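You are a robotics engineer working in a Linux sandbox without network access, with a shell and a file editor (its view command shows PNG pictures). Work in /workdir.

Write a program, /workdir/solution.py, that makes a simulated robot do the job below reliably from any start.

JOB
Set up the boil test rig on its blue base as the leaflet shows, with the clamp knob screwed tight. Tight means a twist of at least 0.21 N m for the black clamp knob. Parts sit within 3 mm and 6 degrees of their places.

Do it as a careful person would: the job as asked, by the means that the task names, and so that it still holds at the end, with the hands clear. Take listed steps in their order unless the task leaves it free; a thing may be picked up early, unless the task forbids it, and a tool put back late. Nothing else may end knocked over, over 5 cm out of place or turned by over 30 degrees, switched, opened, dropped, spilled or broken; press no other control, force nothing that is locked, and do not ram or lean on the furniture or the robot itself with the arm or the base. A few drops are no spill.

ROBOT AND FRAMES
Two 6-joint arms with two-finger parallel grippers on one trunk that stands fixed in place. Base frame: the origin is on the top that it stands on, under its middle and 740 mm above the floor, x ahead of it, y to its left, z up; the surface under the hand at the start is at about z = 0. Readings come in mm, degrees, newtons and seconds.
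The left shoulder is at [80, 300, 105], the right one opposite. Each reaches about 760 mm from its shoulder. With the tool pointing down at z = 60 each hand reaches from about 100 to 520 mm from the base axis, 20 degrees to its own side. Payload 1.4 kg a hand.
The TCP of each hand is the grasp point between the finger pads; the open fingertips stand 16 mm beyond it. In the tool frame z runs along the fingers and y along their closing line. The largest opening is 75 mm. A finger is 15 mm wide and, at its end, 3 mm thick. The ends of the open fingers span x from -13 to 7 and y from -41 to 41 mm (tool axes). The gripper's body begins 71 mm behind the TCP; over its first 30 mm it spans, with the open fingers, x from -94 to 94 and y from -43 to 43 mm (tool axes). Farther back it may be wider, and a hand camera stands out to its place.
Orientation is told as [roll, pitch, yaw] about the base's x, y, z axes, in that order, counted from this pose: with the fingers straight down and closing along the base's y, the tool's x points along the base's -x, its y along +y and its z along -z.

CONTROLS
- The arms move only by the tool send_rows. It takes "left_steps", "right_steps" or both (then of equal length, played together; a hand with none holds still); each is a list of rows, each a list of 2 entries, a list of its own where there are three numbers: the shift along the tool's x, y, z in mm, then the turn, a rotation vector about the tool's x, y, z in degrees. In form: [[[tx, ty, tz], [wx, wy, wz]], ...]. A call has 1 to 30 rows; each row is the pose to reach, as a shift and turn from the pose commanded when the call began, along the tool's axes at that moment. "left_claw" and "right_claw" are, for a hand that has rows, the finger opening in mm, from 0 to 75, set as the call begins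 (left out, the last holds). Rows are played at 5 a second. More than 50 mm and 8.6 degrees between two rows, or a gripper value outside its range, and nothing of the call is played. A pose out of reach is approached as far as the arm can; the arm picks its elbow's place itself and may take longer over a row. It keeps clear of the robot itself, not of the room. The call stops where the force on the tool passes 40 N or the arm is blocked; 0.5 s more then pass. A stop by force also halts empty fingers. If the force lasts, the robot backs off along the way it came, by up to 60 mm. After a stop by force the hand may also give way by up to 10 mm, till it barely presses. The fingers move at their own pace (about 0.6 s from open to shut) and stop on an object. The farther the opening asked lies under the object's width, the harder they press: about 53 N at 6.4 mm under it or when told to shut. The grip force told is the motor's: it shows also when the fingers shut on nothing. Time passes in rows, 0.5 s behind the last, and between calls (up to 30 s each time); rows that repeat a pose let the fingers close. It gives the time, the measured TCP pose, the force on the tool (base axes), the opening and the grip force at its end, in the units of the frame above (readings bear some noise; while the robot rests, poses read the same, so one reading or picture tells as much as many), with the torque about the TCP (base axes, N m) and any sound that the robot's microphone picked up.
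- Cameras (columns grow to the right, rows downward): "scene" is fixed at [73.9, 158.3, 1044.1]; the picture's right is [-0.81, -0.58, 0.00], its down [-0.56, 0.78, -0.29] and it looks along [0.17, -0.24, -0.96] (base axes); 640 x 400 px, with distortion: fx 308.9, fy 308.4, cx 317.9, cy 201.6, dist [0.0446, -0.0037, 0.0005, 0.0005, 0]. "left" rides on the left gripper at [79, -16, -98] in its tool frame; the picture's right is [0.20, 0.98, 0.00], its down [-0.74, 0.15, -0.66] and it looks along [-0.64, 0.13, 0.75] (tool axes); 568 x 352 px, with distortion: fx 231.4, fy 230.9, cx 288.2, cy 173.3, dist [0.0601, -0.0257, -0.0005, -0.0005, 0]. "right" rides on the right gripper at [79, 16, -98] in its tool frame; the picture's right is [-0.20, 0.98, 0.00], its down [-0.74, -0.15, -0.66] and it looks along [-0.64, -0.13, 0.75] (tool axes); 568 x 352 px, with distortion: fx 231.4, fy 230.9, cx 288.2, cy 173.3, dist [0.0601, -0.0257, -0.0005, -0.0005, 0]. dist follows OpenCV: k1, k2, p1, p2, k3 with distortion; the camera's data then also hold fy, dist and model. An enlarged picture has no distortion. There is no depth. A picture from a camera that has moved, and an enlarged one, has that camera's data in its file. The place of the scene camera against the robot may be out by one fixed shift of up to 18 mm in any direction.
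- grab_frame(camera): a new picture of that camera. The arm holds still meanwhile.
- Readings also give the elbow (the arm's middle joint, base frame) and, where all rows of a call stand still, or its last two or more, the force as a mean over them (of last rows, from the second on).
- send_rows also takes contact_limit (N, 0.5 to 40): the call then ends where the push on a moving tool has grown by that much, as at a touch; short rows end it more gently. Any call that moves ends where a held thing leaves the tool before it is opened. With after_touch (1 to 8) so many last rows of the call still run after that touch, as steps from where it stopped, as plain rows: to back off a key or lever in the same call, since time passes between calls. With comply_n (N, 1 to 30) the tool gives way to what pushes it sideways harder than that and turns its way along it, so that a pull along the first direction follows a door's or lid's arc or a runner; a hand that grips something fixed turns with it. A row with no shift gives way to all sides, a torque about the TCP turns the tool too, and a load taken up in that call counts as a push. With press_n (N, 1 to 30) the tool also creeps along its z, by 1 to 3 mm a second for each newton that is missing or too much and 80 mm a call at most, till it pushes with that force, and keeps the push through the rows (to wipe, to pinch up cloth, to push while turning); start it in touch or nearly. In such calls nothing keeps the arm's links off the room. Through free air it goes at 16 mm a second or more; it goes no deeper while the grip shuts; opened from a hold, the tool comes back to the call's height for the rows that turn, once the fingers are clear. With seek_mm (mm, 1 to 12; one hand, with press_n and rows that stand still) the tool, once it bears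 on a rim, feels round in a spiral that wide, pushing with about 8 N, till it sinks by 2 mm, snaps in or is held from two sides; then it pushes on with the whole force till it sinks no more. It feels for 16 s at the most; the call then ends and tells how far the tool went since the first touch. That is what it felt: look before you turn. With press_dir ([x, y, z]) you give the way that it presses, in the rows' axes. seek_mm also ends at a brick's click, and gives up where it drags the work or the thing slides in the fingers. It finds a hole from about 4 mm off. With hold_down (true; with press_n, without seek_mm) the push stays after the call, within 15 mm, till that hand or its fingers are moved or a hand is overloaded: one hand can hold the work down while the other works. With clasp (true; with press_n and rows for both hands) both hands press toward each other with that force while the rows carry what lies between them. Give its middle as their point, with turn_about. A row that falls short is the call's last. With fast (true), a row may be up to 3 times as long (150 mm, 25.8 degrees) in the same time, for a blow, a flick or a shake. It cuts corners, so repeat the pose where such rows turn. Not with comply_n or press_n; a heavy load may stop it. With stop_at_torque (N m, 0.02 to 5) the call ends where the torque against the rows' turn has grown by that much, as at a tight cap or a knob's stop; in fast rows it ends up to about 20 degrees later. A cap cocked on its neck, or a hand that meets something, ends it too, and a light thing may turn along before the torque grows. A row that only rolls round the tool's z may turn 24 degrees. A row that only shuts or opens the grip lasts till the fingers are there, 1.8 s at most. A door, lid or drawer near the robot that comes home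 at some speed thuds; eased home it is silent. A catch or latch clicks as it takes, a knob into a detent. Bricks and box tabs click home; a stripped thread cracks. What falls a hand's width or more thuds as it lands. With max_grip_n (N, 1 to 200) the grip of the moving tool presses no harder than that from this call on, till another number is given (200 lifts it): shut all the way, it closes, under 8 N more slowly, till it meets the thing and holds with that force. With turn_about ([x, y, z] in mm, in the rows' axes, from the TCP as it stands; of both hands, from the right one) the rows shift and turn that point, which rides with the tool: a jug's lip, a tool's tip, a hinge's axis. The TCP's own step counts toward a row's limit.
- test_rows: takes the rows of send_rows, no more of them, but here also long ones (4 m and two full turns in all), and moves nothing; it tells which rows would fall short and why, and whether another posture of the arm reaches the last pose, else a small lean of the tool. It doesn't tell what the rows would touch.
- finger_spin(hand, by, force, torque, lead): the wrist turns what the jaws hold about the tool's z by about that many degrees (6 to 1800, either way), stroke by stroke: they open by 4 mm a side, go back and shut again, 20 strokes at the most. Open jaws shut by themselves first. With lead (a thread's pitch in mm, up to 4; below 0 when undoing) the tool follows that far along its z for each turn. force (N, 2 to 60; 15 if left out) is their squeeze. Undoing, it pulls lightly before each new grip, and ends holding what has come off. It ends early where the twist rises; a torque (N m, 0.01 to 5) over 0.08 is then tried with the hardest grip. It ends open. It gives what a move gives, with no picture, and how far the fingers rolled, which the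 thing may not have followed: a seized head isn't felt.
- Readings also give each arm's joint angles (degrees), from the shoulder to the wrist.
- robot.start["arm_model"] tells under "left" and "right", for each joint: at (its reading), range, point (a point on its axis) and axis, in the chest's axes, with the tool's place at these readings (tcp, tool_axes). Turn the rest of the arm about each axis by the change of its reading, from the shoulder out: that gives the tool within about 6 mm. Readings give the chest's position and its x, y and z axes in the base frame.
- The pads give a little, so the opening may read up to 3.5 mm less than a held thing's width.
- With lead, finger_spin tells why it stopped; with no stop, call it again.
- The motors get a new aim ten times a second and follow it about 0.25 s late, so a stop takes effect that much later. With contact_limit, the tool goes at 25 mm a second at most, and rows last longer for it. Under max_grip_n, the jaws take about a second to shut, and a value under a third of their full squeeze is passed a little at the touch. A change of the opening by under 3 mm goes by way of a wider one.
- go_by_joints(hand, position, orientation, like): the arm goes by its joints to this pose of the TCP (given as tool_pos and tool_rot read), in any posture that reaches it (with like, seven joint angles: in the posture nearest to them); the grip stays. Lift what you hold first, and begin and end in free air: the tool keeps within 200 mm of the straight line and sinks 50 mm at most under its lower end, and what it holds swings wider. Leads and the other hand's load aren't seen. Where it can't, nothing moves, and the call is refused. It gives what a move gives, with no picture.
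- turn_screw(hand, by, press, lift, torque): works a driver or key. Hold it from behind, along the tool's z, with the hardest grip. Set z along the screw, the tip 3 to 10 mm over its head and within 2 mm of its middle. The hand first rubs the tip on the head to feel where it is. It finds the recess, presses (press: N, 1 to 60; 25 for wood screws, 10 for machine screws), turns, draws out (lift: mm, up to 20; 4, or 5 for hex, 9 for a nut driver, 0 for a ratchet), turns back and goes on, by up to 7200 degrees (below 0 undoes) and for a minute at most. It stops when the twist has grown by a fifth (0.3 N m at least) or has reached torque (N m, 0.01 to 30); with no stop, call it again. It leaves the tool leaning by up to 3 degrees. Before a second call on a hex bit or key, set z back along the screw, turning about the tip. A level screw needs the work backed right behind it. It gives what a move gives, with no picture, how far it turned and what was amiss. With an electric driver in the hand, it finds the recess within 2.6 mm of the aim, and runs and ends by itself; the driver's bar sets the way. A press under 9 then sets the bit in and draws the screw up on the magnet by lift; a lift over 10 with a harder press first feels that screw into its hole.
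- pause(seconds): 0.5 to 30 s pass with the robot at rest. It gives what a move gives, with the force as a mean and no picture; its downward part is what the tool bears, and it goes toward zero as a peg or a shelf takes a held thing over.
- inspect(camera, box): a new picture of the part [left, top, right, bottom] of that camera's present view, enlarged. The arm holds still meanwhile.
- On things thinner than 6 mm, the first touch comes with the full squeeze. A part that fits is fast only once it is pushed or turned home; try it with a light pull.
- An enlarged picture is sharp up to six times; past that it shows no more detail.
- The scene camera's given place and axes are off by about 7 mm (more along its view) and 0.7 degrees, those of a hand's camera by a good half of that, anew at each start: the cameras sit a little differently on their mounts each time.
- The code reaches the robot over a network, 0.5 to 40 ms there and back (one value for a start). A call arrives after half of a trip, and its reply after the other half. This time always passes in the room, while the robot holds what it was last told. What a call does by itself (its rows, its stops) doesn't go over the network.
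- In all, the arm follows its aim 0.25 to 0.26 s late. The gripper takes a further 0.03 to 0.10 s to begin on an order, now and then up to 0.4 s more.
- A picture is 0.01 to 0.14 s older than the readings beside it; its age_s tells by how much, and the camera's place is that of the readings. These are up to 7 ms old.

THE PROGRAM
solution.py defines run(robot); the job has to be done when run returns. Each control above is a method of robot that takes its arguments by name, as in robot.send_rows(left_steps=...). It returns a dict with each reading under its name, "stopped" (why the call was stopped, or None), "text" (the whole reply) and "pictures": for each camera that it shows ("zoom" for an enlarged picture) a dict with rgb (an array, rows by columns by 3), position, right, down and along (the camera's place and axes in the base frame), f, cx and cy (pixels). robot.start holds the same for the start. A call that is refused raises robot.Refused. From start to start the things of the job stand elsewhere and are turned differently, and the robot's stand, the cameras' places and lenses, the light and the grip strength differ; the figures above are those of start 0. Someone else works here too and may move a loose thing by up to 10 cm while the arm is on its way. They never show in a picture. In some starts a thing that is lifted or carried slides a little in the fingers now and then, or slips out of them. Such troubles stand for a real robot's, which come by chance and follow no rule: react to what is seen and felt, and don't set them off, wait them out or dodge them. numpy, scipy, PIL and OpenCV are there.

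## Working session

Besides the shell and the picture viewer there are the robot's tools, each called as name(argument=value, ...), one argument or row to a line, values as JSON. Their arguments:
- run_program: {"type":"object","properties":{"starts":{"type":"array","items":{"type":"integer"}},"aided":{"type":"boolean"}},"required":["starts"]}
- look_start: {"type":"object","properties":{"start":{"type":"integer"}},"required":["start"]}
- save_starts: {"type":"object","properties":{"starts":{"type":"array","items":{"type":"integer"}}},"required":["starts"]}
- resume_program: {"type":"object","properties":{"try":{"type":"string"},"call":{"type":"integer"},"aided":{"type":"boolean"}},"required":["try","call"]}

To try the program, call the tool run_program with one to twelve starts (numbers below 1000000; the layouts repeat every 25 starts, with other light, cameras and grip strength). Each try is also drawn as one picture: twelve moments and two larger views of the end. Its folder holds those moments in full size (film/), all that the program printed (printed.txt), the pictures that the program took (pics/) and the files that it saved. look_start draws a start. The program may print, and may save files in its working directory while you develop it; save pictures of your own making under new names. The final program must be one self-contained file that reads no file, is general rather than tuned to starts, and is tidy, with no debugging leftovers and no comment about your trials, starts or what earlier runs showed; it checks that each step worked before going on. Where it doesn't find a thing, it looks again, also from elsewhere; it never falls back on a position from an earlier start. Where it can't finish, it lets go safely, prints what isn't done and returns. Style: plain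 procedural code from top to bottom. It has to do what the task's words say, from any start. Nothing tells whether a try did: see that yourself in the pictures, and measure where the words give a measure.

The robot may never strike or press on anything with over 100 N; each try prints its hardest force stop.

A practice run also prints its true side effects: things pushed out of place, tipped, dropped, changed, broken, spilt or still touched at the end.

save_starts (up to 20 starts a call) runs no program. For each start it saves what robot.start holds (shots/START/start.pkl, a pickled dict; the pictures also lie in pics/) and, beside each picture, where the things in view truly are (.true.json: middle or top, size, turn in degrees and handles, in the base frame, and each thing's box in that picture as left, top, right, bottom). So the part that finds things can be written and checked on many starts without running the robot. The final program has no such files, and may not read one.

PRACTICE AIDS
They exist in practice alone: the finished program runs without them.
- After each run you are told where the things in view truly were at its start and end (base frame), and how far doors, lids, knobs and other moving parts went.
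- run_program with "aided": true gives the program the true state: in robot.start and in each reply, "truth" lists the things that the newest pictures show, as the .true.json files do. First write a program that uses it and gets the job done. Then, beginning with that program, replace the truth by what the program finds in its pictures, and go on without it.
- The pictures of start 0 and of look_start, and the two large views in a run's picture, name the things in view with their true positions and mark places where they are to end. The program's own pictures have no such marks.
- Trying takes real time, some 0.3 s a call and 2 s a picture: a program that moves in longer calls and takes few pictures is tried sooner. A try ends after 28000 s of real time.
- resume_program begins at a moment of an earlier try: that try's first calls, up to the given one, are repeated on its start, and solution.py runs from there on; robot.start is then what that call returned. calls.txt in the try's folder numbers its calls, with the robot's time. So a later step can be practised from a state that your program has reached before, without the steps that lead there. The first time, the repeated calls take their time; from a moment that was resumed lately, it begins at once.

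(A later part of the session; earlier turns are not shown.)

run_program(
  starts=[50,53,55,57,58,61,63,64,65,66,68,69],
)

```text
start 50: the program ran to its end; ended at 1164 s after 682 calls; force stops 0; side effects: none; picture: runs/034_start50/film.png
truly, at the start (base frame, mm): round heat tile middle [233.0, 276.0, 13.0], turned 110.0 degrees; brass test burner middle [154.0, -109.0, 11.0], turned 177.0 degrees; white wick roll middle [381.0, 236.0, 24.0], turned -36.0 degrees; copper simmer ring middle [138.0, 1.0, 6.0], turned 149.0 degrees; black spacer middle [381.0, -347.0, 39.0], turned 89.0 degrees; black spacer middle [117.0, -229.0, 30.0], turned -166.0 degrees; red pot ring middle [349.0, -508.0, 18.0], turned 90.0 degrees; small test pot middle [121.0, 159.0, 25.0], turned -56.0 degrees; cork lid middle [558.0, 143.0, 9.0], turned -17.0 degrees; orange probe bung middle [473.0, -375.0, 18.0], turned 22.0 degrees; green probe arm middle [81.0, -434.0, 10.0], turned 146.0 degrees; dial thermometer middle [187.0, -318.0, 30.0], turned 59.0 degrees; draft screen middle [425.0, 55.0, 54.0], turned -90.0 degrees; draft screen middle [425.0, 180.0, 54.0], turned -90.0 degrees; black clamp knob middle [162.0, -167.0, 11.0], turned -24.0 degrees; blue rig base middle [314.0, -120.0, 102.0], turned -90.0 degrees
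truly, at the end (base frame, mm): round heat tile middle [308.0, -98.0, 30.0], turned 156.0 degrees; brass test burner middle [309.0, -98.0, 42.0], turned 178.0 degrees; white wick roll middle [309.0, -98.0, 49.0], turned -103.0 degrees; copper simmer ring middle [309.0, -98.0, 50.0], turned 118.0 degrees; black spacer middle [309.0, -188.0, 53.0], turned 90.0 degrees; black spacer middle [117.0, -229.0, 30.0], turned -166.0 degrees; red pot ring middle [309.0, -132.0, 90.0], turned -90.0 degrees; small test pot middle [121.0, 159.0, 25.0], turned -56.0 degrees; cork lid middle [558.0, 143.0, 9.0], turned -17.0 degrees; orange probe bung middle [473.0, -375.0, 18.0], turned 22.0 degrees; green probe arm middle [81.0, -434.0, 10.0], turned 146.0 degrees; dial thermometer middle [187.0, -317.0, 30.0], turned 59.0 degrees; draft screen middle [424.0, 55.0, 54.0], turned -90.0 degrees; draft screen middle [424.0, 180.0, 54.0], turned -90.0 degrees; black clamp knob middle [162.0, -167.0, 11.0], turned -24.0 degrees; blue rig base middle [314.0, -120.0, 102.0], turned -90.0 degrees
GAVE UP the spacer could not be put in place

start 53: the program ran to its end; ended at 1735 s after 1440 calls; force stops 0; side effects: none; picture: runs/034_start53/film.png
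truly, at the start (base frame, mm): brass test burner middle [290.0, 410.0, 20.0], turned 7.0 degrees; white wick roll middle [55.0, 480.0, 15.0], turned 100.0 degrees; copper simmer ring middle [127.0, 113.0, 6.0], turned 0.0 degrees; black spacer middle [477.0, 118.0, 39.0], turned 65.0 degrees; black spacer middle [472.0, 193.0, 39.0], turned 32.0 degrees; red pot ring middle [350.0, -204.0, 19.0], turned -102.0 degrees; small test pot middle [169.0, 295.0, 30.0], turned -107.0 degrees; cork lid middle [482.0, 447.0, 18.0], turned 119.0 degrees; orange probe bung middle [444.0, 78.0, 18.0], turned 175.0 degrees; green probe arm middle [201.0, -104.0, 19.0], turned 10.0 degrees; dial thermometer middle [479.0, -204.0, 21.0], turned -13.0 degrees; draft screen middle [425.0, 355.0, 54.0], turned -90.0 degrees; draft screen middle [425.0, 480.0, 54.0], turned -90.0 degrees; black clamp knob middle [528.0, -118.0, 11.0], turned -87.0 degrees; boil test rig board middle [344.0, 180.0, 25.0], turned -90.0 degrees; blue rig base middle [314.0, 180.0, 102.0], turned -90.0 degrees
truly, at the end (base frame, mm): round heat tile middle [309.0, 201.0, 30.0], turned 160.0 degrees; brass test burner middle [308.0, 202.0, 42.0], turned 151.0 degrees; white wick roll middle [309.0, 201.0, 49.0], turned 9.0 degrees; copper simmer ring middle [308.0, 202.0, 50.0], turned 95.0 degrees; black spacer middle [308.0, 112.0, 53.0], turned 90.0 degrees; black spacer middle [309.0, 112.0, 131.0], turned 90.0 degrees; red pot ring middle [309.0, 168.0, 92.0], turned -90.0 degrees; small test pot middle [309.0, 202.0, 111.0], turned -31.0 degrees; cork lid middle [309.0, 202.0, 138.0], turned -29.0 degrees; orange probe bung middle [309.0, 202.0, 147.0], turned -157.0 degrees; green probe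 arm middle [309.0, 156.0, 171.0], turned -90.0 degrees; dial thermometer middle [309.0, 203.0, 141.0], turned 112.0 degrees; draft screen middle [308.0, 268.0, 68.0], turned 180.0 degrees; draft screen middle [368.0, 202.0, 68.0], turned 90.0 degrees; black clamp knob middle [308.0, 112.0, 192.0], turned -47.0 degrees; blue rig base middle [314.0, 180.0, 102.0], turned -90.0 degrees
ALL DONE 1726.6

start 55: the program ran to its end; ended at 1739 s after 1420 calls; force stops 0; side effects: none; picture: runs/034_start55/film.png
truly, at the start (base frame, mm): round heat tile middle [350.0, 331.0, 16.0], turned 80.0 degrees; brass test burner middle [145.0, 291.0, 11.0], turned 88.0 degrees; white wick roll middle [294.0, 216.0, 24.0], turned -25.0 degrees; copper simmer ring middle [436.0, 90.0, 15.0], turned -110.0 degrees; black spacer middle [195.0, -199.0, 39.0], turned 1.0 degrees; black spacer middle [294.0, -132.0, 39.0], turned -131.0 degrees; red pot ring middle [110.0, 118.0, 10.0], turned -62.0 degrees; small test pot middle [265.0, 490.0, 25.0], turned 175.0 degrees; cork lid middle [510.0, 370.0, 14.0], turned -56.0 degrees; orange probe bung middle [73.0, -153.0, 9.0], turned 37.0 degrees; green probe arm middle [126.0, -45.0, 10.0], turned -42.0 degrees; dial thermometer middle [300.0, -318.0, 21.0], turned -21.0 degrees; draft screen middle [425.0, 255.0, 54.0], turned -90.0 degrees; draft screen middle [425.0, 380.0, 54.0], turned -90.0 degrees; black clamp knob middle [419.0, -311.0, 11.0], turned 154.0 degrees; boil test rig board middle [344.0, 80.0, 25.0], turned -90.0 degrees
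truly, at the end (base frame, mm): round heat tile middle [308.0, 103.0, 30.0], turned 108.0 degrees; brass test burner middle [308.0, 102.0, 42.0], turned 131.0 degrees; white wick roll middle [307.0, 102.0, 49.0], turned 14.0 degrees; copper simmer ring middle [307.0, 101.0, 50.0], turned 131.0 degrees; black spacer middle [308.0, 12.0, 131.0], turned 0.0 degrees; black spacer middle [307.0, 12.0, 53.0], turned 180.0 degrees; red pot ring middle [308.0, 68.0, 92.0], turned -90.0 degrees; small test pot middle [308.0, 102.0, 111.0], turned 11.0 degrees; cork lid middle [308.0, 101.0, 138.0], turned -130.0 degrees; orange probe bung middle [308.0, 102.0, 147.0], turned 128.0 degrees; green probe arm middle [308.0, 55.0, 171.0], turned -91.0 degrees; dial thermometer middle [308.0, 102.0, 141.0], turned 171.0 degrees; draft screen middle [309.0, 169.0, 68.0], turned 180.0 degrees; draft screen middle [368.0, 101.0, 68.0], turned 90.0 degrees; black clamp knob middle [307.0, 12.0, 192.0], turned 129.0 degrees; blue rig base middle [313.0, 80.0, 102.0], turned -90.0 degrees
ALL DONE 1730.7

start 57: the program ran to its end; ended at 1874 s after 1571 calls; force stops 0; side effects: none; picture: runs/034_start57/film.png
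truly, at the start (base frame, mm): round heat tile middle [310.0, -79.0, 16.0], turned 45.0 degrees; white wick roll middle [418.0, 137.0, 24.0], turned 25.0 degrees; copper simmer ring middle [309.0, 405.0, 15.0], turned 63.0 degrees; black spacer middle [195.0, -24.0, 39.0], turned -107.0 degrees; black spacer middle [363.0, -373.0, 30.0], turned 128.0 degrees; red pot ring middle [42.0, -135.0, 10.0], turned 119.0 degrees; small test pot middle [350.0, 283.0, 34.0], turned -54.0 degrees; cork lid middle [205.0, 271.0, 18.0], turned 139.0 degrees; orange probe bung middle [379.0, -255.0, 18.0], turned 179.0 degrees; green probe arm middle [434.0, -137.0, 19.0], turned -84.0 degrees; dial thermometer middle [470.0, -258.0, 30.0], turned -177.0 degrees; draft screen middle [425.0, 255.0, 54.0], turned -90.0 degrees; draft screen middle [425.0, 380.0, 54.0], turned -90.0 degrees; black clamp knob middle [301.0, -268.0, 20.0], turned -115.0 degrees; boil test rig board middle [344.0, 80.0, 25.0], turned -90.0 degrees; blue rig base middle [314.0, 80.0, 102.0], turned -90.0 degrees
truly, at the end (base frame, mm): round heat tile middle [309.0, 102.0, 30.0], turned 60.0 degrees; brass test burner middle [308.0, 101.0, 42.0], turned 121.0 degrees; white wick roll middle [309.0, 101.0, 49.0], turned 54.0 degrees; copper simmer ring middle [309.0, 101.0, 50.0], turned -11.0 degrees; black spacer middle [308.0, 12.0, 52.0], turned -90.0 degrees; black spacer middle [308.0, 12.0, 131.0], turned 180.0 degrees; red pot ring middle [308.0, 68.0, 92.0], turned -90.0 degrees; small test pot middle [308.0, 102.0, 111.0], turned 156.0 degrees; cork lid middle [308.0, 102.0, 138.0], turned 170.0 degrees; orange probe bung middle [308.0, 102.0, 147.0], turned -18.0 degrees; green probe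 arm middle [308.0, 56.0, 171.0], turned -91.0 degrees; dial thermometer middle [309.0, 103.0, 141.0], turned 111.0 degrees; draft screen middle [309.0, 170.0, 68.0], turned 180.0 degrees; draft screen middle [370.0, 102.0, 68.0], turned 90.0 degrees; black clamp knob middle [308.0, 12.0, 192.0], turned -33.0 degrees; blue rig base middle [313.0, 80.0, 102.0], turned -90.0 degrees
ALL DONE 1865.4

start 58: the program ran to its end; ended at 1909 s after 1581 calls; force stops 0; side effects: none; picture: runs/034_start58/film.png
truly, at the start (base frame, mm): round heat tile middle [285.0, 307.0, 16.0], turned 82.0 degrees; brass test burner middle [145.0, 211.0, 11.0], turned -46.0 degrees; copper simmer ring middle [374.0, 264.0, 15.0], turned 74.0 degrees; black spacer middle [137.0, 94.0, 30.0], turned -139.0 degrees; black spacer middle [410.0, 4.0, 39.0], turned 123.0 degrees; red pot ring middle [212.0, -134.0, 19.0], turned 40.0 degrees; small test pot middle [446.0, 71.0, 34.0], turned 176.0 degrees; cork lid middle [132.0, 498.0, 9.0], turned -70.0 degrees; orange probe bung middle [360.0, -251.0, 18.0], turned -32.0 degrees; green probe arm middle [405.0, -102.0, 19.0], turned 117.0 degrees; dial thermometer middle [496.0, -298.0, 30.0], turned -147.0 degrees; draft screen middle [425.0, 255.0, 54.0], turned -90.0 degrees; draft screen middle [425.0, 380.0, 54.0], turned -90.0 degrees; black clamp knob middle [303.0, -336.0, 11.0], turned 172.0 degrees; boil test rig board middle [344.0, 80.0, 25.0], turned -90.0 degrees; blue rig base middle [314.0, 80.0, 102.0], turned -90.0 degrees
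truly, at the end (base frame, mm): round heat tile middle [308.0, 102.0, 30.0], turned -53.0 degrees; brass test burner middle [309.0, 103.0, 42.0], turned -13.0 degrees; white wick roll middle [309.0, 103.0, 49.0], turned -39.0 degrees; copper simmer ring middle [309.0, 103.0, 50.0], turned 13.0 degrees; black spacer middle [308.0, 12.0, 131.0], turned 180.0 degrees; black spacer middle [308.0, 13.0, 52.0], turned 180.0 degrees; red pot ring middle [308.0, 69.0, 92.0], turned -90.0 degrees; small test pot middle [309.0, 103.0, 111.0], turned 100.0 degrees; cork lid middle [309.0, 104.0, 138.0], turned -177.0 degrees; orange probe bung middle [309.0, 103.0, 147.0], turned 56.0 degrees; green probe arm middle [308.0, 56.0, 171.0], turned -90.0 degrees; dial thermometer middle [309.0, 102.0, 141.0], turned 147.0 degrees; draft screen middle [309.0, 167.0, 68.0], turned 180.0 degrees; draft screen middle [368.0, 102.0, 68.0], turned 90.0 degrees; black clamp knob middle [308.0, 13.0, 192.0], turned 178.0 degrees; blue rig base middle [313.0, 81.0, 102.0], turned -90.0 degrees
ALL DONE 1901.6

start 61: the program ran to its end; ended at 1862 s after 1569 calls; force stops 0; side effects: none; picture: runs/034_start61/film.png
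truly, at the start (base frame, mm): brass test burner middle [146.0, 238.0, 11.0], turned 139.0 degrees; white wick roll middle [258.0, 576.0, 15.0], turned -28.0 degrees; copper simmer ring middle [320.0, 351.0, 15.0], turned -103.0 degrees; black spacer middle [145.0, -108.0, 12.0], turned 88.0 degrees; black spacer middle [182.0, -262.0, 30.0], turned -81.0 degrees; red pot ring middle [319.0, -89.0, 19.0], turned -90.0 degrees; small test pot middle [190.0, 564.0, 25.0], turned 91.0 degrees; cork lid middle [348.0, 447.0, 18.0], turned -154.0 degrees; orange probe bung middle [503.0, -234.0, 9.0], turned -2.0 degrees; green probe arm middle [456.0, 51.0, 19.0], turned 93.0 degrees; dial thermometer middle [296.0, -256.0, 21.0], turned 6.0 degrees; draft screen middle [425.0, 305.0, 54.0], turned -90.0 degrees; draft screen middle [425.0, 430.0, 54.0], turned -90.0 degrees; black clamp knob middle [206.0, -13.0, 20.0], turned 13.0 degrees; boil test rig board middle [344.0, 130.0, 25.0], turned -90.0 degrees; blue rig base middle [314.0, 130.0, 102.0], turned -90.0 degrees
truly, at the end (base frame, mm): round heat tile middle [309.0, 152.0, 30.0], turned -98.0 degrees; brass test burner middle [309.0, 152.0, 42.0], turned -160.0 degrees; copper simmer ring middle [310.0, 152.0, 50.0], turned -90.0 degrees; black spacer middle [308.0, 62.0, 131.0], turned 90.0 degrees; black spacer middle [308.0, 63.0, 53.0], turned -1.0 degrees; red pot ring middle [308.0, 119.0, 92.0], turned -90.0 degrees; small test pot middle [309.0, 153.0, 111.0], turned -31.0 degrees; cork lid middle [308.0, 154.0, 138.0], turned 149.0 degrees; orange probe bung middle [308.0, 153.0, 147.0], turned 41.0 degrees; green probe arm middle [308.0, 106.0, 171.0], turned -91.0 degrees; dial thermometer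 middle [309.0, 152.0, 141.0], turned 167.0 degrees; draft screen middle [308.0, 219.0, 68.0], turned 179.0 degrees; draft screen middle [368.0, 152.0, 68.0], turned 89.0 degrees; black clamp knob middle [308.0, 63.0, 192.0], turned -85.0 degrees; blue rig base middle [313.0, 131.0, 102.0], turned -90.0 degrees; boil test rig board middle [344.0, 130.0, 25.0], turned -90.0 degrees
ALL DONE 1855.8

start 63: the program ran to its end; ended at 1734 s after 1410 calls; force stops 0; side effects: none; picture: runs/034_start63/film.png
truly, at the start (base frame, mm): round heat tile middle [435.0, -70.0, 16.0], turned -58.0 degrees; brass test burner middle [122.0, 80.0, 11.0], turned 103.0 degrees; white wick roll middle [485.0, 225.0, 24.0], turned -75.0 degrees; copper simmer ring middle [184.0, 200.0, 12.0], turned 176.0 degrees; black spacer middle [358.0, -484.0, 39.0], turned 8.0 degrees; black spacer middle [216.0, -123.0, 39.0], turned -28.0 degrees; red pot ring middle [319.0, -339.0, 19.0], turned -90.0 degrees; small test pot middle [482.0, 153.0, 34.0], turned -115.0 degrees; cork lid middle [317.0, 146.0, 18.0], turned -138.0 degrees; orange probe bung middle [176.0, -566.0, 9.0], turned -106.0 degrees; green probe arm middle [448.0, -423.0, 19.0], turned -75.0 degrees; dial thermometer middle [224.0, -425.0, 30.0], turned -40.0 degrees; draft screen middle [425.0, 55.0, 54.0], turned -90.0 degrees; draft screen middle [425.0, 180.0, 54.0], turned -90.0 degrees; black clamp knob middle [235.0, -515.0, 11.0], turned 90.0 degrees; blue rig base middle [314.0, -120.0, 102.0], turned -90.0 degrees
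truly, at the end (base frame, mm): round heat tile middle [309.0, -98.0, 30.0], turned -62.0 degrees; brass test burner middle [309.0, -97.0, 42.0], turned 117.0 degrees; white wick roll middle [309.0, -97.0, 49.0], turned -115.0 degrees; copper simmer ring middle [309.0, -97.0, 50.0], turned 147.0 degrees; black spacer middle [308.0, -188.0, 53.0], turned 90.0 degrees; black spacer middle [308.0, -188.0, 131.0], turned 0.0 degrees; red pot ring middle [308.0, -132.0, 92.0], turned -90.0 degrees; small test pot middle [308.0, -97.0, 111.0], turned -148.0 degrees; cork lid middle [308.0, -97.0, 138.0], turned -109.0 degrees; orange probe bung middle [308.0, -97.0, 147.0], turned 105.0 degrees; green probe arm middle [309.0, -144.0, 171.0], turned -91.0 degrees; dial thermometer middle [310.0, -98.0, 141.0], turned 142.0 degrees; draft screen middle [369.0, -98.0, 68.0], turned -90.0 degrees; draft screen middle [309.0, -32.0, 68.0], turned 180.0 degrees; black clamp knob middle [308.0, -188.0, 192.0], turned 153.0 degrees; blue rig base middle [313.0, -120.0, 102.0], turned -90.0 degrees
ALL DONE 1725.3

start 64: the program ran to its end; ended at 1845 s after 1478 calls; force stops 0; side effects: none; picture: runs/034_start64/film.png
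truly, at the start (base frame, mm): round heat tile middle [304.0, 227.0, 16.0], turned -55.0 degrees; brass test burner middle [500.0, 158.0, 18.0], turned 84.0 degrees; white wick roll middle [392.0, 222.0, 24.0], turned 40.0 degrees; copper simmer ring middle [203.0, -58.0, 15.0], turned 39.0 degrees; black spacer middle [133.0, -287.0, 12.0], turned -99.0 degrees; black spacer middle [101.0, -125.0, 30.0], turned -76.0 degrees; red pot ring middle [378.0, -338.0, 19.0], turned -15.0 degrees; small test pot middle [398.0, 286.0, 30.0], turned 97.0 degrees; cork lid middle [377.0, 109.0, 18.0], turned 92.0 degrees; orange probe bung middle [122.0, -459.0, 9.0], turned 144.0 degrees; green probe arm middle [435.0, -191.0, 19.0], turned 74.0 degrees; dial thermometer middle [202.0, -531.0, 21.0], turned 103.0 degrees; draft screen middle [425.0, 55.0, 54.0], turned -90.0 degrees; draft screen middle [425.0, 180.0, 54.0], turned -90.0 degrees; black clamp knob middle [357.0, -487.0, 20.0], turned -71.0 degrees; blue rig base middle [314.0, -120.0, 102.0], turned -90.0 degrees
truly, at the end (base frame, mm): round heat tile middle [307.0, -97.0, 30.0], turned -55.0 degrees; brass test burner middle [307.0, -98.0, 42.0], turned 114.0 degrees; white wick roll middle [306.0, -97.0, 49.0], turned -58.0 degrees; copper simmer ring middle [307.0, -98.0, 50.0], turned -174.0 degrees; black spacer middle [307.0, -188.0, 52.0], turned -91.0 degrees; black spacer middle [307.0, -188.0, 131.0], turned -91.0 degrees; red pot ring middle [307.0, -132.0, 92.0], turned -91.0 degrees; small test pot middle [308.0, -96.0, 111.0], turned -53.0 degrees; cork lid middle [308.0, -96.0, 138.0], turned 150.0 degrees; orange probe bung middle [308.0, -97.0, 147.0], turned -155.0 degrees; green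 probe arm middle [307.0, -144.0, 171.0], turned -91.0 degrees; dial thermometer middle [309.0, -98.0, 141.0], turned 118.0 degrees; draft screen middle [368.0, -98.0, 68.0], turned -91.0 degrees; draft screen middle [309.0, -31.0, 68.0], turned 179.0 degrees; black clamp knob middle [306.0, -188.0, 192.0], turned -177.0 degrees; blue rig base middle [312.0, -120.0, 102.0], turned -91.0 degrees
ALL DONE 1835.9

start 65: the program ran to its end; ended at 1903 s after 1517 calls; force stops 0; side effects: none; picture: runs/034_start65/film.png
truly, at the start (base frame, mm): round heat tile middle [142.0, 45.0, 7.0], turned -94.0 degrees; brass test burner middle [220.0, 140.0, 20.0], turned 76.0 degrees; white wick roll middle [139.0, -52.0, 15.0], turned -4.0 degrees; copper simmer ring middle [133.0, 137.0, 6.0], turned -135.0 degrees; black spacer middle [164.0, -561.0, 30.0], turned -22.0 degrees; black spacer middle [135.0, -138.0, 30.0], turned -170.0 degrees; red pot ring middle [309.0, -561.0, 15.0], turned 90.0 degrees; small test pot middle [456.0, -46.0, 34.0], turned -89.0 degrees; cork lid middle [293.0, 278.0, 14.0], turned -60.0 degrees; orange probe bung middle [351.0, -347.0, 18.0], turned 112.0 degrees; green probe arm middle [436.0, -195.0, 19.0], turned 59.0 degrees; dial thermometer middle [238.0, -484.0, 30.0], turned -164.0 degrees; draft screen middle [425.0, 55.0, 54.0], turned -90.0 degrees; draft screen middle [425.0, 180.0, 54.0], turned -90.0 degrees; black clamp knob middle [488.0, -511.0, 11.0], turned -62.0 degrees; blue rig base middle [314.0, -120.0, 102.0], turned -90.0 degrees
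truly, at the end (base frame, mm): round heat tile middle [308.0, -98.0, 30.0], turned -96.0 degrees; brass test burner middle [308.0, -98.0, 42.0], turned -48.0 degrees; white wick roll middle [308.0, -98.0, 49.0], turned 174.0 degrees; copper simmer ring middle [308.0, -97.0, 50.0], turned -164.0 degrees; black spacer middle [308.0, -188.0, 52.0], turned -1.0 degrees; black spacer middle [308.0, -188.0, 131.0], turned 180.0 degrees; red pot ring middle [308.0, -132.0, 92.0], turned -90.0 degrees; small test pot middle [308.0, -98.0, 111.0], turned -86.0 degrees; cork lid middle [307.0, -98.0, 138.0], turned 107.0 degrees; orange probe bung middle [307.0, -98.0, 147.0], turned 130.0 degrees; green probe arm middle [308.0, -145.0, 171.0], turned -91.0 degrees; dial thermometer middle [308.0, -98.0, 141.0], turned 165.0 degrees; draft screen middle [369.0, -99.0, 68.0], turned -90.0 degrees; draft screen middle [309.0, -31.0, 68.0], turned 180.0 degrees; black clamp knob middle [308.0, -188.0, 192.0], turned -56.0 degrees; blue rig base middle [313.0, -120.0, 102.0], turned -90.0 degrees
ALL DONE 1894.7

start 66: the program ran to its end; ended at 1144 s after 648 calls; force stops 0; side effects: none; picture: runs/034_start66/film.png
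truly, at the start (base frame, mm): round heat tile middle [294.0, 382.0, 12.0], turned -82.0 degrees; brass test burner middle [402.0, 402.0, 11.0], turned 50.0 degrees; white wick roll middle [573.0, 262.0, 15.0], turned -167.0 degrees; copper simmer ring middle [140.0, 161.0, 6.0], turned 154.0 degrees; black spacer middle [155.0, -346.0, 30.0], turned -84.0 degrees; black spacer middle [304.0, -449.0, 12.0], turned -177.0 degrees; red pot ring middle [481.0, -434.0, 15.0], turned 140.0 degrees; small test pot middle [176.0, 269.0, 30.0], turned -171.0 degrees; cork lid middle [111.0, 2.0, 9.0], turned -7.0 degrees; orange probe bung middle [277.0, -532.0, 9.0], turned -143.0 degrees; green probe arm middle [390.0, -198.0, 19.0], turned 173.0 degrees; dial thermometer middle [178.0, -254.0, 30.0], turned 120.0 degrees; draft screen middle [425.0, 155.0, 54.0], turned -90.0 degrees; draft screen middle [424.0, 280.0, 54.0], turned -90.0 degrees; black clamp knob middle [256.0, -319.0, 20.0], turned -117.0 degrees; blue rig base middle [314.0, -20.0, 102.0], turned -90.0 degrees
truly, at the end (base frame, mm): round heat tile middle [309.0, 2.0, 30.0], turned -36.0 degrees; brass test burner middle [310.0, 1.0, 42.0], turned 36.0 degrees; white wick roll middle [310.0, 1.0, 49.0], turned 57.0 degrees; copper simmer ring middle [311.0, 1.0, 50.0], turned 80.0 degrees; black spacer middle [309.0, -88.0, 53.0], turned -90.0 degrees; black spacer middle [304.0, -449.0, 12.0], turned -177.0 degrees; red pot ring middle [309.0, -32.0, 90.0], turned -90.0 degrees; small test pot middle [175.0, 269.0, 30.0], turned -171.0 degrees; cork lid middle [111.0, 2.0, 9.0], turned -7.0 degrees; orange probe bung middle [277.0, -532.0, 9.0], turned -143.0 degrees; green probe arm middle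 [390.0, -198.0, 19.0], turned 173.0 degrees; dial thermometer middle [178.0, -254.0, 30.0], turned 120.0 degrees; draft screen middle [424.0, 155.0, 54.0], turned -90.0 degrees; draft screen middle [424.0, 280.0, 54.0], turned -90.0 degrees; black clamp knob middle [256.0, -319.0, 20.0], turned -117.0 degrees; blue rig base middle [314.0, -20.0, 102.0], turned -90.0 degrees
GAVE UP the spacer could not be put in place

start 68: the program ran to its end; ended at 1814 s after 1478 calls; force stops 0; side effects: none; picture: runs/034_start68/film.png
truly, at the start (base frame, mm): round heat tile middle [137.0, 65.0, 7.0], turned -41.0 degrees; brass test burner middle [200.0, 373.0, 16.0], turned 177.0 degrees; white wick roll middle [201.0, 321.0, 24.0], turned 173.0 degrees; copper simmer ring middle [422.0, 0.0, 15.0], turned -87.0 degrees; black spacer middle [114.0, -118.0, 30.0], turned 38.0 degrees; black spacer middle [449.0, -136.0, 39.0], turned -12.0 degrees; red pot ring middle [280.0, -393.0, 19.0], turned 26.0 degrees; small test pot middle [256.0, 233.0, 34.0], turned -98.0 degrees; cork lid middle [152.0, 223.0, 9.0], turned 119.0 degrees; orange probe bung middle [400.0, -267.0, 18.0], turned 22.0 degrees; green probe arm middle [545.0, -363.0, 10.0], turned 108.0 degrees; dial thermometer middle [412.0, -381.0, 21.0], turned 29.0 degrees; draft screen middle [425.0, 155.0, 54.0], turned -90.0 degrees; draft screen middle [425.0, 280.0, 54.0], turned -90.0 degrees; black clamp knob middle [463.0, -284.0, 20.0], turned -127.0 degrees; blue rig base middle [314.0, -20.0, 102.0], turned -90.0 degrees
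truly, at the end (base frame, mm): round heat tile middle [308.0, 2.0, 30.0], turned -9.0 degrees; brass test burner middle [308.0, 3.0, 42.0], turned 66.0 degrees; white wick roll middle [308.0, 2.0, 49.0], turned -128.0 degrees; copper simmer ring middle [308.0, 3.0, 50.0], turned -117.0 degrees; black spacer middle [308.0, -88.0, 52.0], turned 90.0 degrees; black spacer middle [308.0, -88.0, 131.0], turned -90.0 degrees; red pot ring middle [308.0, -32.0, 92.0], turned -90.0 degrees; small test pot middle [308.0, 2.0, 111.0], turned -123.0 degrees; cork lid middle [309.0, 1.0, 138.0], turned 59.0 degrees; orange probe bung middle [309.0, 2.0, 147.0], turned 20.0 degrees; green probe arm middle [308.0, -44.0, 171.0], turned -90.0 degrees; dial thermometer middle [309.0, 1.0, 141.0], turned 106.0 degrees; draft screen middle [370.0, 2.0, 68.0], turned -90.0 degrees; draft screen middle [309.0, 68.0, 68.0], turned 179.0 degrees; black clamp knob middle [308.0, -88.0, 192.0], turned 158.0 degrees; blue rig base middle [313.0, -20.0, 102.0], turned -90.0 degrees
ALL DONE 1804.9

start 69: the program ran to its end; ended at 1687 s after 1390 calls; force stops 0; side effects: none; picture: runs/034_start69/film.png
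truly, at the start (base frame, mm): round heat tile middle [71.0, 119.0, 7.0], turned 115.0 degrees; white wick roll middle [471.0, 378.0, 24.0], turned -76.0 degrees; copper simmer ring middle [436.0, 123.0, 15.0], turned -77.0 degrees; black spacer middle [210.0, 166.0, 39.0], turned -148.0 degrees; black spacer middle [138.0, -193.0, 30.0], turned -31.0 degrees; red pot ring middle [318.0, -86.0, 19.0], turned 8.0 degrees; small test pot middle [361.0, 454.0, 34.0], turned -93.0 degrees; cork lid middle [262.0, 439.0, 18.0], turned 126.0 degrees; orange probe bung middle [236.0, -158.0, 18.0], turned -13.0 degrees; green probe arm middle [310.0, -291.0, 19.0], turned 84.0 degrees; dial thermometer middle [427.0, -283.0, 30.0], turned -90.0 degrees; draft screen middle [425.0, 255.0, 54.0], turned -90.0 degrees; draft screen middle [425.0, 380.0, 54.0], turned -90.0 degrees; black clamp knob middle [181.0, -57.0, 11.0], turned -146.0 degrees; boil test rig leaflet middle [613.0, 30.0, 133.0], turned -90.0 degrees; blue bandana middle [470.0, -668.0, 25.0]
truly, at the end (base frame, mm): round heat tile middle [308.0, 101.0, 30.0], turned 8.0 degrees; brass test burner middle [309.0, 102.0, 42.0], turned -151.0 degrees; white wick roll middle [309.0, 102.0, 49.0], turned -109.0 degrees; copper simmer ring middle [308.0, 102.0, 50.0], turned -63.0 degrees; black spacer middle [308.0, 12.0, 131.0], turned -90.0 degrees; black spacer middle [308.0, 12.0, 53.0], turned 0.0 degrees; red pot ring middle [309.0, 68.0, 92.0], turned -90.0 degrees; small test pot middle [308.0, 102.0, 111.0], turned -139.0 degrees; cork lid middle [308.0, 102.0, 138.0], turned 108.0 degrees; orange probe bung middle [308.0, 102.0, 147.0], turned -44.0 degrees; green probe arm middle [308.0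, 55.0, 171.0], turned -90.0 degrees; dial thermometer middle [309.0, 102.0, 141.0], turned 147.0 degrees; draft screen middle [309.0, 168.0, 68.0], turned 180.0 degrees; draft screen middle [369.0, 102.0, 68.0], turned 90.0 degrees; black clamp knob middle [308.0, 12.0, 192.0], turned 97.0 degrees; blue rig base middle [314.0, 80.0, 102.0], turned -90.0 degrees
ALL DONE 1677.8
```

```bash
cd /workdir; for s in 50 66; do echo == $s; cut -c1-170 runs/034_start$s/out.txt | uniq -c; done; echo; grep -E '!|STOP|wide|held up|cut' runs/034_start{53,55,57,58,61,63,64,65,68,69}/out.txt | cut -c10-190
```

```text
== 50
      1 175.4 [ 314.43 -121.06] 15
      1 185 s heat tile l 2.8     left -0.7/0 2   seen 0.73 1.00 misfit 0.3 [ 0.5  0.5  0.3 -0.2 -0.2]
      1 258 s burner r 1.5     left -0.6/0 2   seen 0.70 0.89 misfit 0.4 [ 0.4  0.7  0.7 -0.1 -0.2]
      1 333 s wick l 2.6     left -1.8/0 2   seen 0.73 0.70 misfit 0.6 [-0.3  0.4 -0.7 -0.4  0.4]
      1 401 s simmer ring r 1.3     left -2.1/0 2   seen 0.81 0.80 misfit 0.5 [ 0.3  0.1 -0.1 -0.5  0.4]
      1 473 s spacer r 5.6     left 39.4/40 2   seen 0.79 0.82 misfit 0.1 [ 0.2 -0.2  0.2 -0.3  0.1 -0.2]
      1 552 s pot ring r 6.1 regrip 608 s pot ring l 2.0     left -0.3/0 2   seen 0.61 0.79 misfit 0.5 [ 0.3 -0.8 -1.6 -0.1  2.1 -0.4]
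      1 688 s spacer r 9.6 regrip no free way for the right arm
      1 717 s spacer r 9.7 regrip no free way for the right arm
      1 738 s spacer r 9.8 regrip no free way for the right arm
      1 769 s spacer r 10.5 regrip no free way for the right arm
      1 797 s spacer r 10.3 regrip no free way for the right arm
      1 828 s spacer r 11.0 regrip no free way for the right arm
      1 856 s spacer r 10.7 regrip no free way for the right arm
      1 886 s spacer r 11.4 regrip no free way for the right arm
      1 914 s spacer r 10.0 regrip no free way for the right arm
      1 932 s spacer r 10.5 regrip no free way for the right arm
      1 951 s spacer r 10.8 regrip no free way for the right arm
      1 971 s spacer r 11.1 regrip no free way for the right arm
      1 999 s spacer r 11.2 regrip no free way for the right arm
      1 1033 s spacer r 10.5 regrip no free way for the right arm
      1 1065 s spacer r 10.5 regrip no free way for the right arm
      1 1094 s spacer r 11.8 regrip no free way for the right arm
      1 1116 s spacer r 11.7 regrip no free way for the right arm
      1 1147 s spacer r 9.7 regrip no free way for the right arm
      1   ! cpu 427
== 66
      1 188.2 [314.23 -20.92] 17
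      1 200 s heat tile l 2.7     left -1.0/0 2   seen 0.72 1.00 misfit 0.2 [ 0.1  0.5  0.4 -0.  -0.4]
      1 263 s burner l 1.6     left -0.2/0 2   seen 0.74 0.88 misfit 0.1 [ 0.1 -0.3  0.6 -0.2 -0.2]
      1 331 s wick l 3.0     left -1.6/0 2   seen 0.78 0.70 misfit 0.6 [-0.7 -0.1 -0.6  0.2  0.1]
      1 396 s simmer ring r 1.5     left -1.9/0 2   seen 0.88 0.78 misfit 0.7 [ 1.4 -0.6 -0.4  0.  -0. ]
      1 468 s spacer r 13.0     left -0.5/0 2   seen 0.84 0.82 misfit 0.2 [-0.2  0.2  0.4 -0.1  0.3 -0.9]
      1 557 s pot ring r 7.1 regrip 607 s pot ring l 1.8     left -0.5/0 2   seen 0.65 0.80 misfit 0.5 [ 0.3  0.3 -1.4 -0.6  2.   0.3]
      2   ! there is no way to take the spacer
      1   ! the spacer is out of reach
      2   ! there is no way to take the spacer
      1   ! the spacer is out of reach
      2   ! there is no way to take the spacer
      1   ! the spacer is out of reach
      2   ! there is no way to take the spacer
      1   ! the spacer is out of reach
      2   ! there is no way to take the spacer
      1   ! the spacer is out of reach
      2   ! there is no way to take the spacer
      1   ! the spacer is out of reach
      2   ! there is no way to take the spacer
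      1   ! the spacer is out of reach
      2   ! there is no way to take the spacer
      1   ! the spacer is out of reach
      2   ! there is no way to take the spacer
      1   ! the spacer is out of reach
      2   ! there is no way to take the spacer
      1   ! the spacer is out of reach
      2   ! there is no way to take the spacer
      1   ! the spacer is out of reach
      2   ! there is no way to take the spacer
      1   ! the spacer is out of reach
      2   ! there is no way to take the spacer
      1   ! the spacer is out of reach
      2   ! there is no way to take the spacer
      1   ! the spacer is out of reach
      2   ! there is no way to take the spacer
      1   ! the spacer is out of reach
      2   ! there is no way to take the spacer
      1   ! the spacer is out of reach
      2   ! there is no way to take the spacer
      1   ! the spacer is out of reach
      2   ! there is no way to take the spacer
      1   ! the spacer is out of reach
      1   ! cpu 512

start53/out.txt:405 s simmer ring l 1.1    ! the simmer ring is not where it was
start53/out.txt:512 s spacer r 2.9     held up at 23.7   left 19.2/20 2   seen 0.88 0.77 misfit 0.1 [ 0.  -0.  -0.2 -0.1  0.2 -0.2]
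start53/out.txt:600 s pot ring l 4.5     held up at 79.5   left -0.9/0 2   seen 0.60 0.92 misfit 0.7 [-0.2 -1.1 -1.8 -0.1  2.4 -0.7]
start53/out.txt:   wide trim 0.52 [-0.5 -0.   1.2  0.4 -0.  -0.8]
start53/out.txt:   wide trim 0.52 [-1.2 -1.3 -0.   0.1 -0.1 -0.6]
start53/out.txt:1532 s thermometer r 3.4     left -0.6/0 2   wide trim 0.53 [ 1.8 -2.6  0.9  0.1  0.1  0.9]
start53/out.txt:1599 s draft screen l 2.3     wide trim 0.65 [-1.6 -2.5  0.1 -0.1 -0.   0.9]
start55/out.txt:956 s knob r 3.3    ! the knob is not where it was
start55/out.txt:   wide trim 0.58 [-0.5  2.6  1.8 -0.1 -0.  -0.3]
start55/out.txt:   wide trim 0.59 [ 0.5 -1.2  0.1  0.2 -0.  -1.8]
start55/out.txt:   wide trim 0.59 [ 0.3 -0.5  0.2  0.2 -0.1 -1.7]
start55/out.txt:1512 s thermometer r 1.7     left 0.4/0 2   wide trim 0.56 [ 1.4  1.3 -0.5  0.1 -0.   1.8]
start55/out.txt:1656 s draft screen r 2.5     held up at 10.5   left -0.1/0 2   seen 0.80 0.73 misfit 0.4 [ 0.5  1.2  0.2 -1.7 -0.   0.1]
start57/out.txt:278 s burner l 1.5    ! the burner is not where it was
start57/out.txt:  ! the probe arm sits askew
start57/out.txt:  ! the probe arm sits askew
start57/out.txt:1619 s thermometer r 4.3     left -0.7/0 2   wide trim 0.50 [10.2  1.5 -0.6 -0.3  0.1 -0.4]
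start57/out.txt:  ! the thermometer sits askew
start57/out.txt:1686 s thermometer r 3.4     wide trim 0.59 [ 1.6  1.  -0.4 -0.1 -0.   0.6]
start57/out.txt:1795 s draft screen r 2.4     held up at 5.4   left -0.3/0 2   seen 0.73 0.75 misfit 0.6 [ 0.2  2.2  0.4 -2.5  0.1 -0.2]
start58/out.txt:553 s pot ring r 6.5 regrip   ! the pot ring lies otherwise than planned
start58/out.txt:573 s pot ring r 6.7 regrip   ! the pot ring lies otherwise than planned
start58/out.txt:1609 s thermometer r 6.5 regrip 1663 s thermometer r 1.3     left 0.4/0 2   wide trim 0.57 [ 3.2 -0.6 -2.2 -0.2 -0.   1. ]
start58/out.txt:1734 s draft screen l 2.7     held up at 6.0   left -0.5/0 2   seen 0.75 0.79 misfit 0.3 [ 0.2 -1.2 -0.2  1.5  0.2  0.2]
start58/out.txt:1809 s draft screen r 2.5    ! the draft screen lies otherwise than planned
start58/out.txt:1819 s draft screen l 4.9    ! the draft screen lies otherwise than planned
start58/out.txt:1829 s draft screen r 3.0     held up at 17.2   left -0.2/0 2   seen 0.66 0.74 misfit 0.5 [ 0.5 -1.4  0.8  2.1 -0.1  0.3]
start61/out.txt:174 s heat tile l 2.7    ! the heat tile lies otherwise than planned
start61/out.txt:614 s spacer r 1.4     held up at 70.9   left 1.0/0 2   seen 0.91 0.90 misfit 0.4 [ 0.7 -0.5  0.7 -0.7 -0.1 -1.5]
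start61/out.txt:829 s bung r 4.1     wide trim 0.53 [ 0.3  1.2  0.7 -0.4  0.   0.5]
start61/out.txt:   wide trim 0.57 [ 0.9  1.2  0.6 -0.1 -0.1 -0. ]
start61/out.txt:   wide trim 0.60 [ 0.1  0.1  0.5 -0.  -0.1 -0.1]
start61/out.txt:   left 0.1/0 2   wide trim 0.55 [-1.   0.6 -0.3  0.2 -0.  -0.3]
start61/out.txt:  ! the bung sits askew
start61/out.txt:947 s probe arm l 5.0 regrip 1004 s probe arm r 1.0     wide trim 0.65 [ 2.3 -1.5  0.6  0.2 -0.  -0.5]
start61/out.txt:1075 s knob l 0.3    ! the knob lies otherwise than planned
start61/out.txt:1100 s knob l 0.4    ! the knob lies otherwise than planned
start61/out.txt:   wide trim 0.54 [-0.1 -0.3  0.8  0.1 -0.  -0.1]
start61/out.txt:   wide trim 0.53 [-0.2  0.5  1.1  0.1 -0.1  0.1]
start61/out.txt:1645 s thermometer r 1.8     held up at 3.2   wide trim 0.52 [ 1.4 -0.1  3.   0.   0.1  0.1]
start61/out.txt:   left 1.7/0 2   wide trim 0.51 [ 0.1 -3.3  0.9 -0.4 -0.   1. ]
start63/out.txt:   wide trim 0.51 [ 1.  -0.7  0.4 -0.  -0.  -0.3]
start63/out.txt:   wide trim 0.50 [ 0.1 -1.3  0.6 -0.1 -0.1 -0.4]
start63/out.txt:1537 s thermometer r 2.2     left 0.3/0 2   wide trim 0.53 [ 0.2 -0.2  0.6  0.4  0.   0.1]
start64/out.txt:380 s simmer ring r 0.9    ! the simmer ring lies otherwise than planned
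start64/out.txt:1109 s knob r 0.8    ! the knob lies otherwise than planned
start64/out.txt:1124 s knob r 0.8    ! the knob lies otherwise than planned
start64/out.txt:   wide trim 0.51 [ 0.3  0.9 -0.6  0.1 -0.1 -0.1]
start64/out.txt:   wide trim 0.53 [-0.2  0.7 -1.1  0.  -0.  -0.1]
start65/out.txt:270 s burner l 1.5    STOP 294.5 ['follow', 'glide', 'lift'] stopped in row 7 (left hand): the held thing left the tool; the commanded pose is now the measured one
start65/out.txt:  ! the burner slipped out of the fingers
start65/out.txt:595 s pot ring r 6.0 regrip   STOP 629.0 ['travel', 'set_down', 'put_aside'] stopped in row 9 (right hand): the held thing left the tool; the commanded pose is now t
start65/out.txt:  ! the pot ring slipped out of the fingers
start65/out.txt:644 s pot ring r 6.2 regrip    held up at 3.0704 s pot ring l 2.0     left 1.0/0 2   seen 0.61 0.87 misfit 0.5 [ 0.3 -0.8 -1.6  0.2  2.1 -0.3]
start65/out.txt:  STOP 1681.5 ['set_claw', 'tighten', 'mount'] None
start65/out.txt:   wide trim 0.49 [-0.6 -2.1 -1.7  0.2  0.1 -0.7]
start65/out.txt:1711 s thermometer r 7.1     left -0.4/0 2   wide trim 0.58 [-0.9  0.1  0.2  0.2 -0.  -0.2]
start68/out.txt:245 s burner l 1.8    ! the burner is not where it was
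start68/out.txt:336 s wick r 26.7 regrip   ! the wick is not where it was
start68/out.txt:  ! there is no way to take the thermometer
start68/out.txt:1570 s thermometer r 11.5    ! the thermometer is not where it was
start68/out.txt:  ! there is no way to take the draft screen
start68/out.txt:1731 s draft screen r 2.5     held up at 12.8   left -1.0/0 2   seen 0.79 0.73 misfit 0.2 [ 0.2  0.2 -0.  -0.1 -0.3 -0.3]
start69/out.txt:1437 s thermometer r 5.5 regrip 1492 s thermometer r 1.2     left 1.0/0 2   wide trim 0.58 [-3.2  0.3  1.1  0.1 -0.  -1.4]
```

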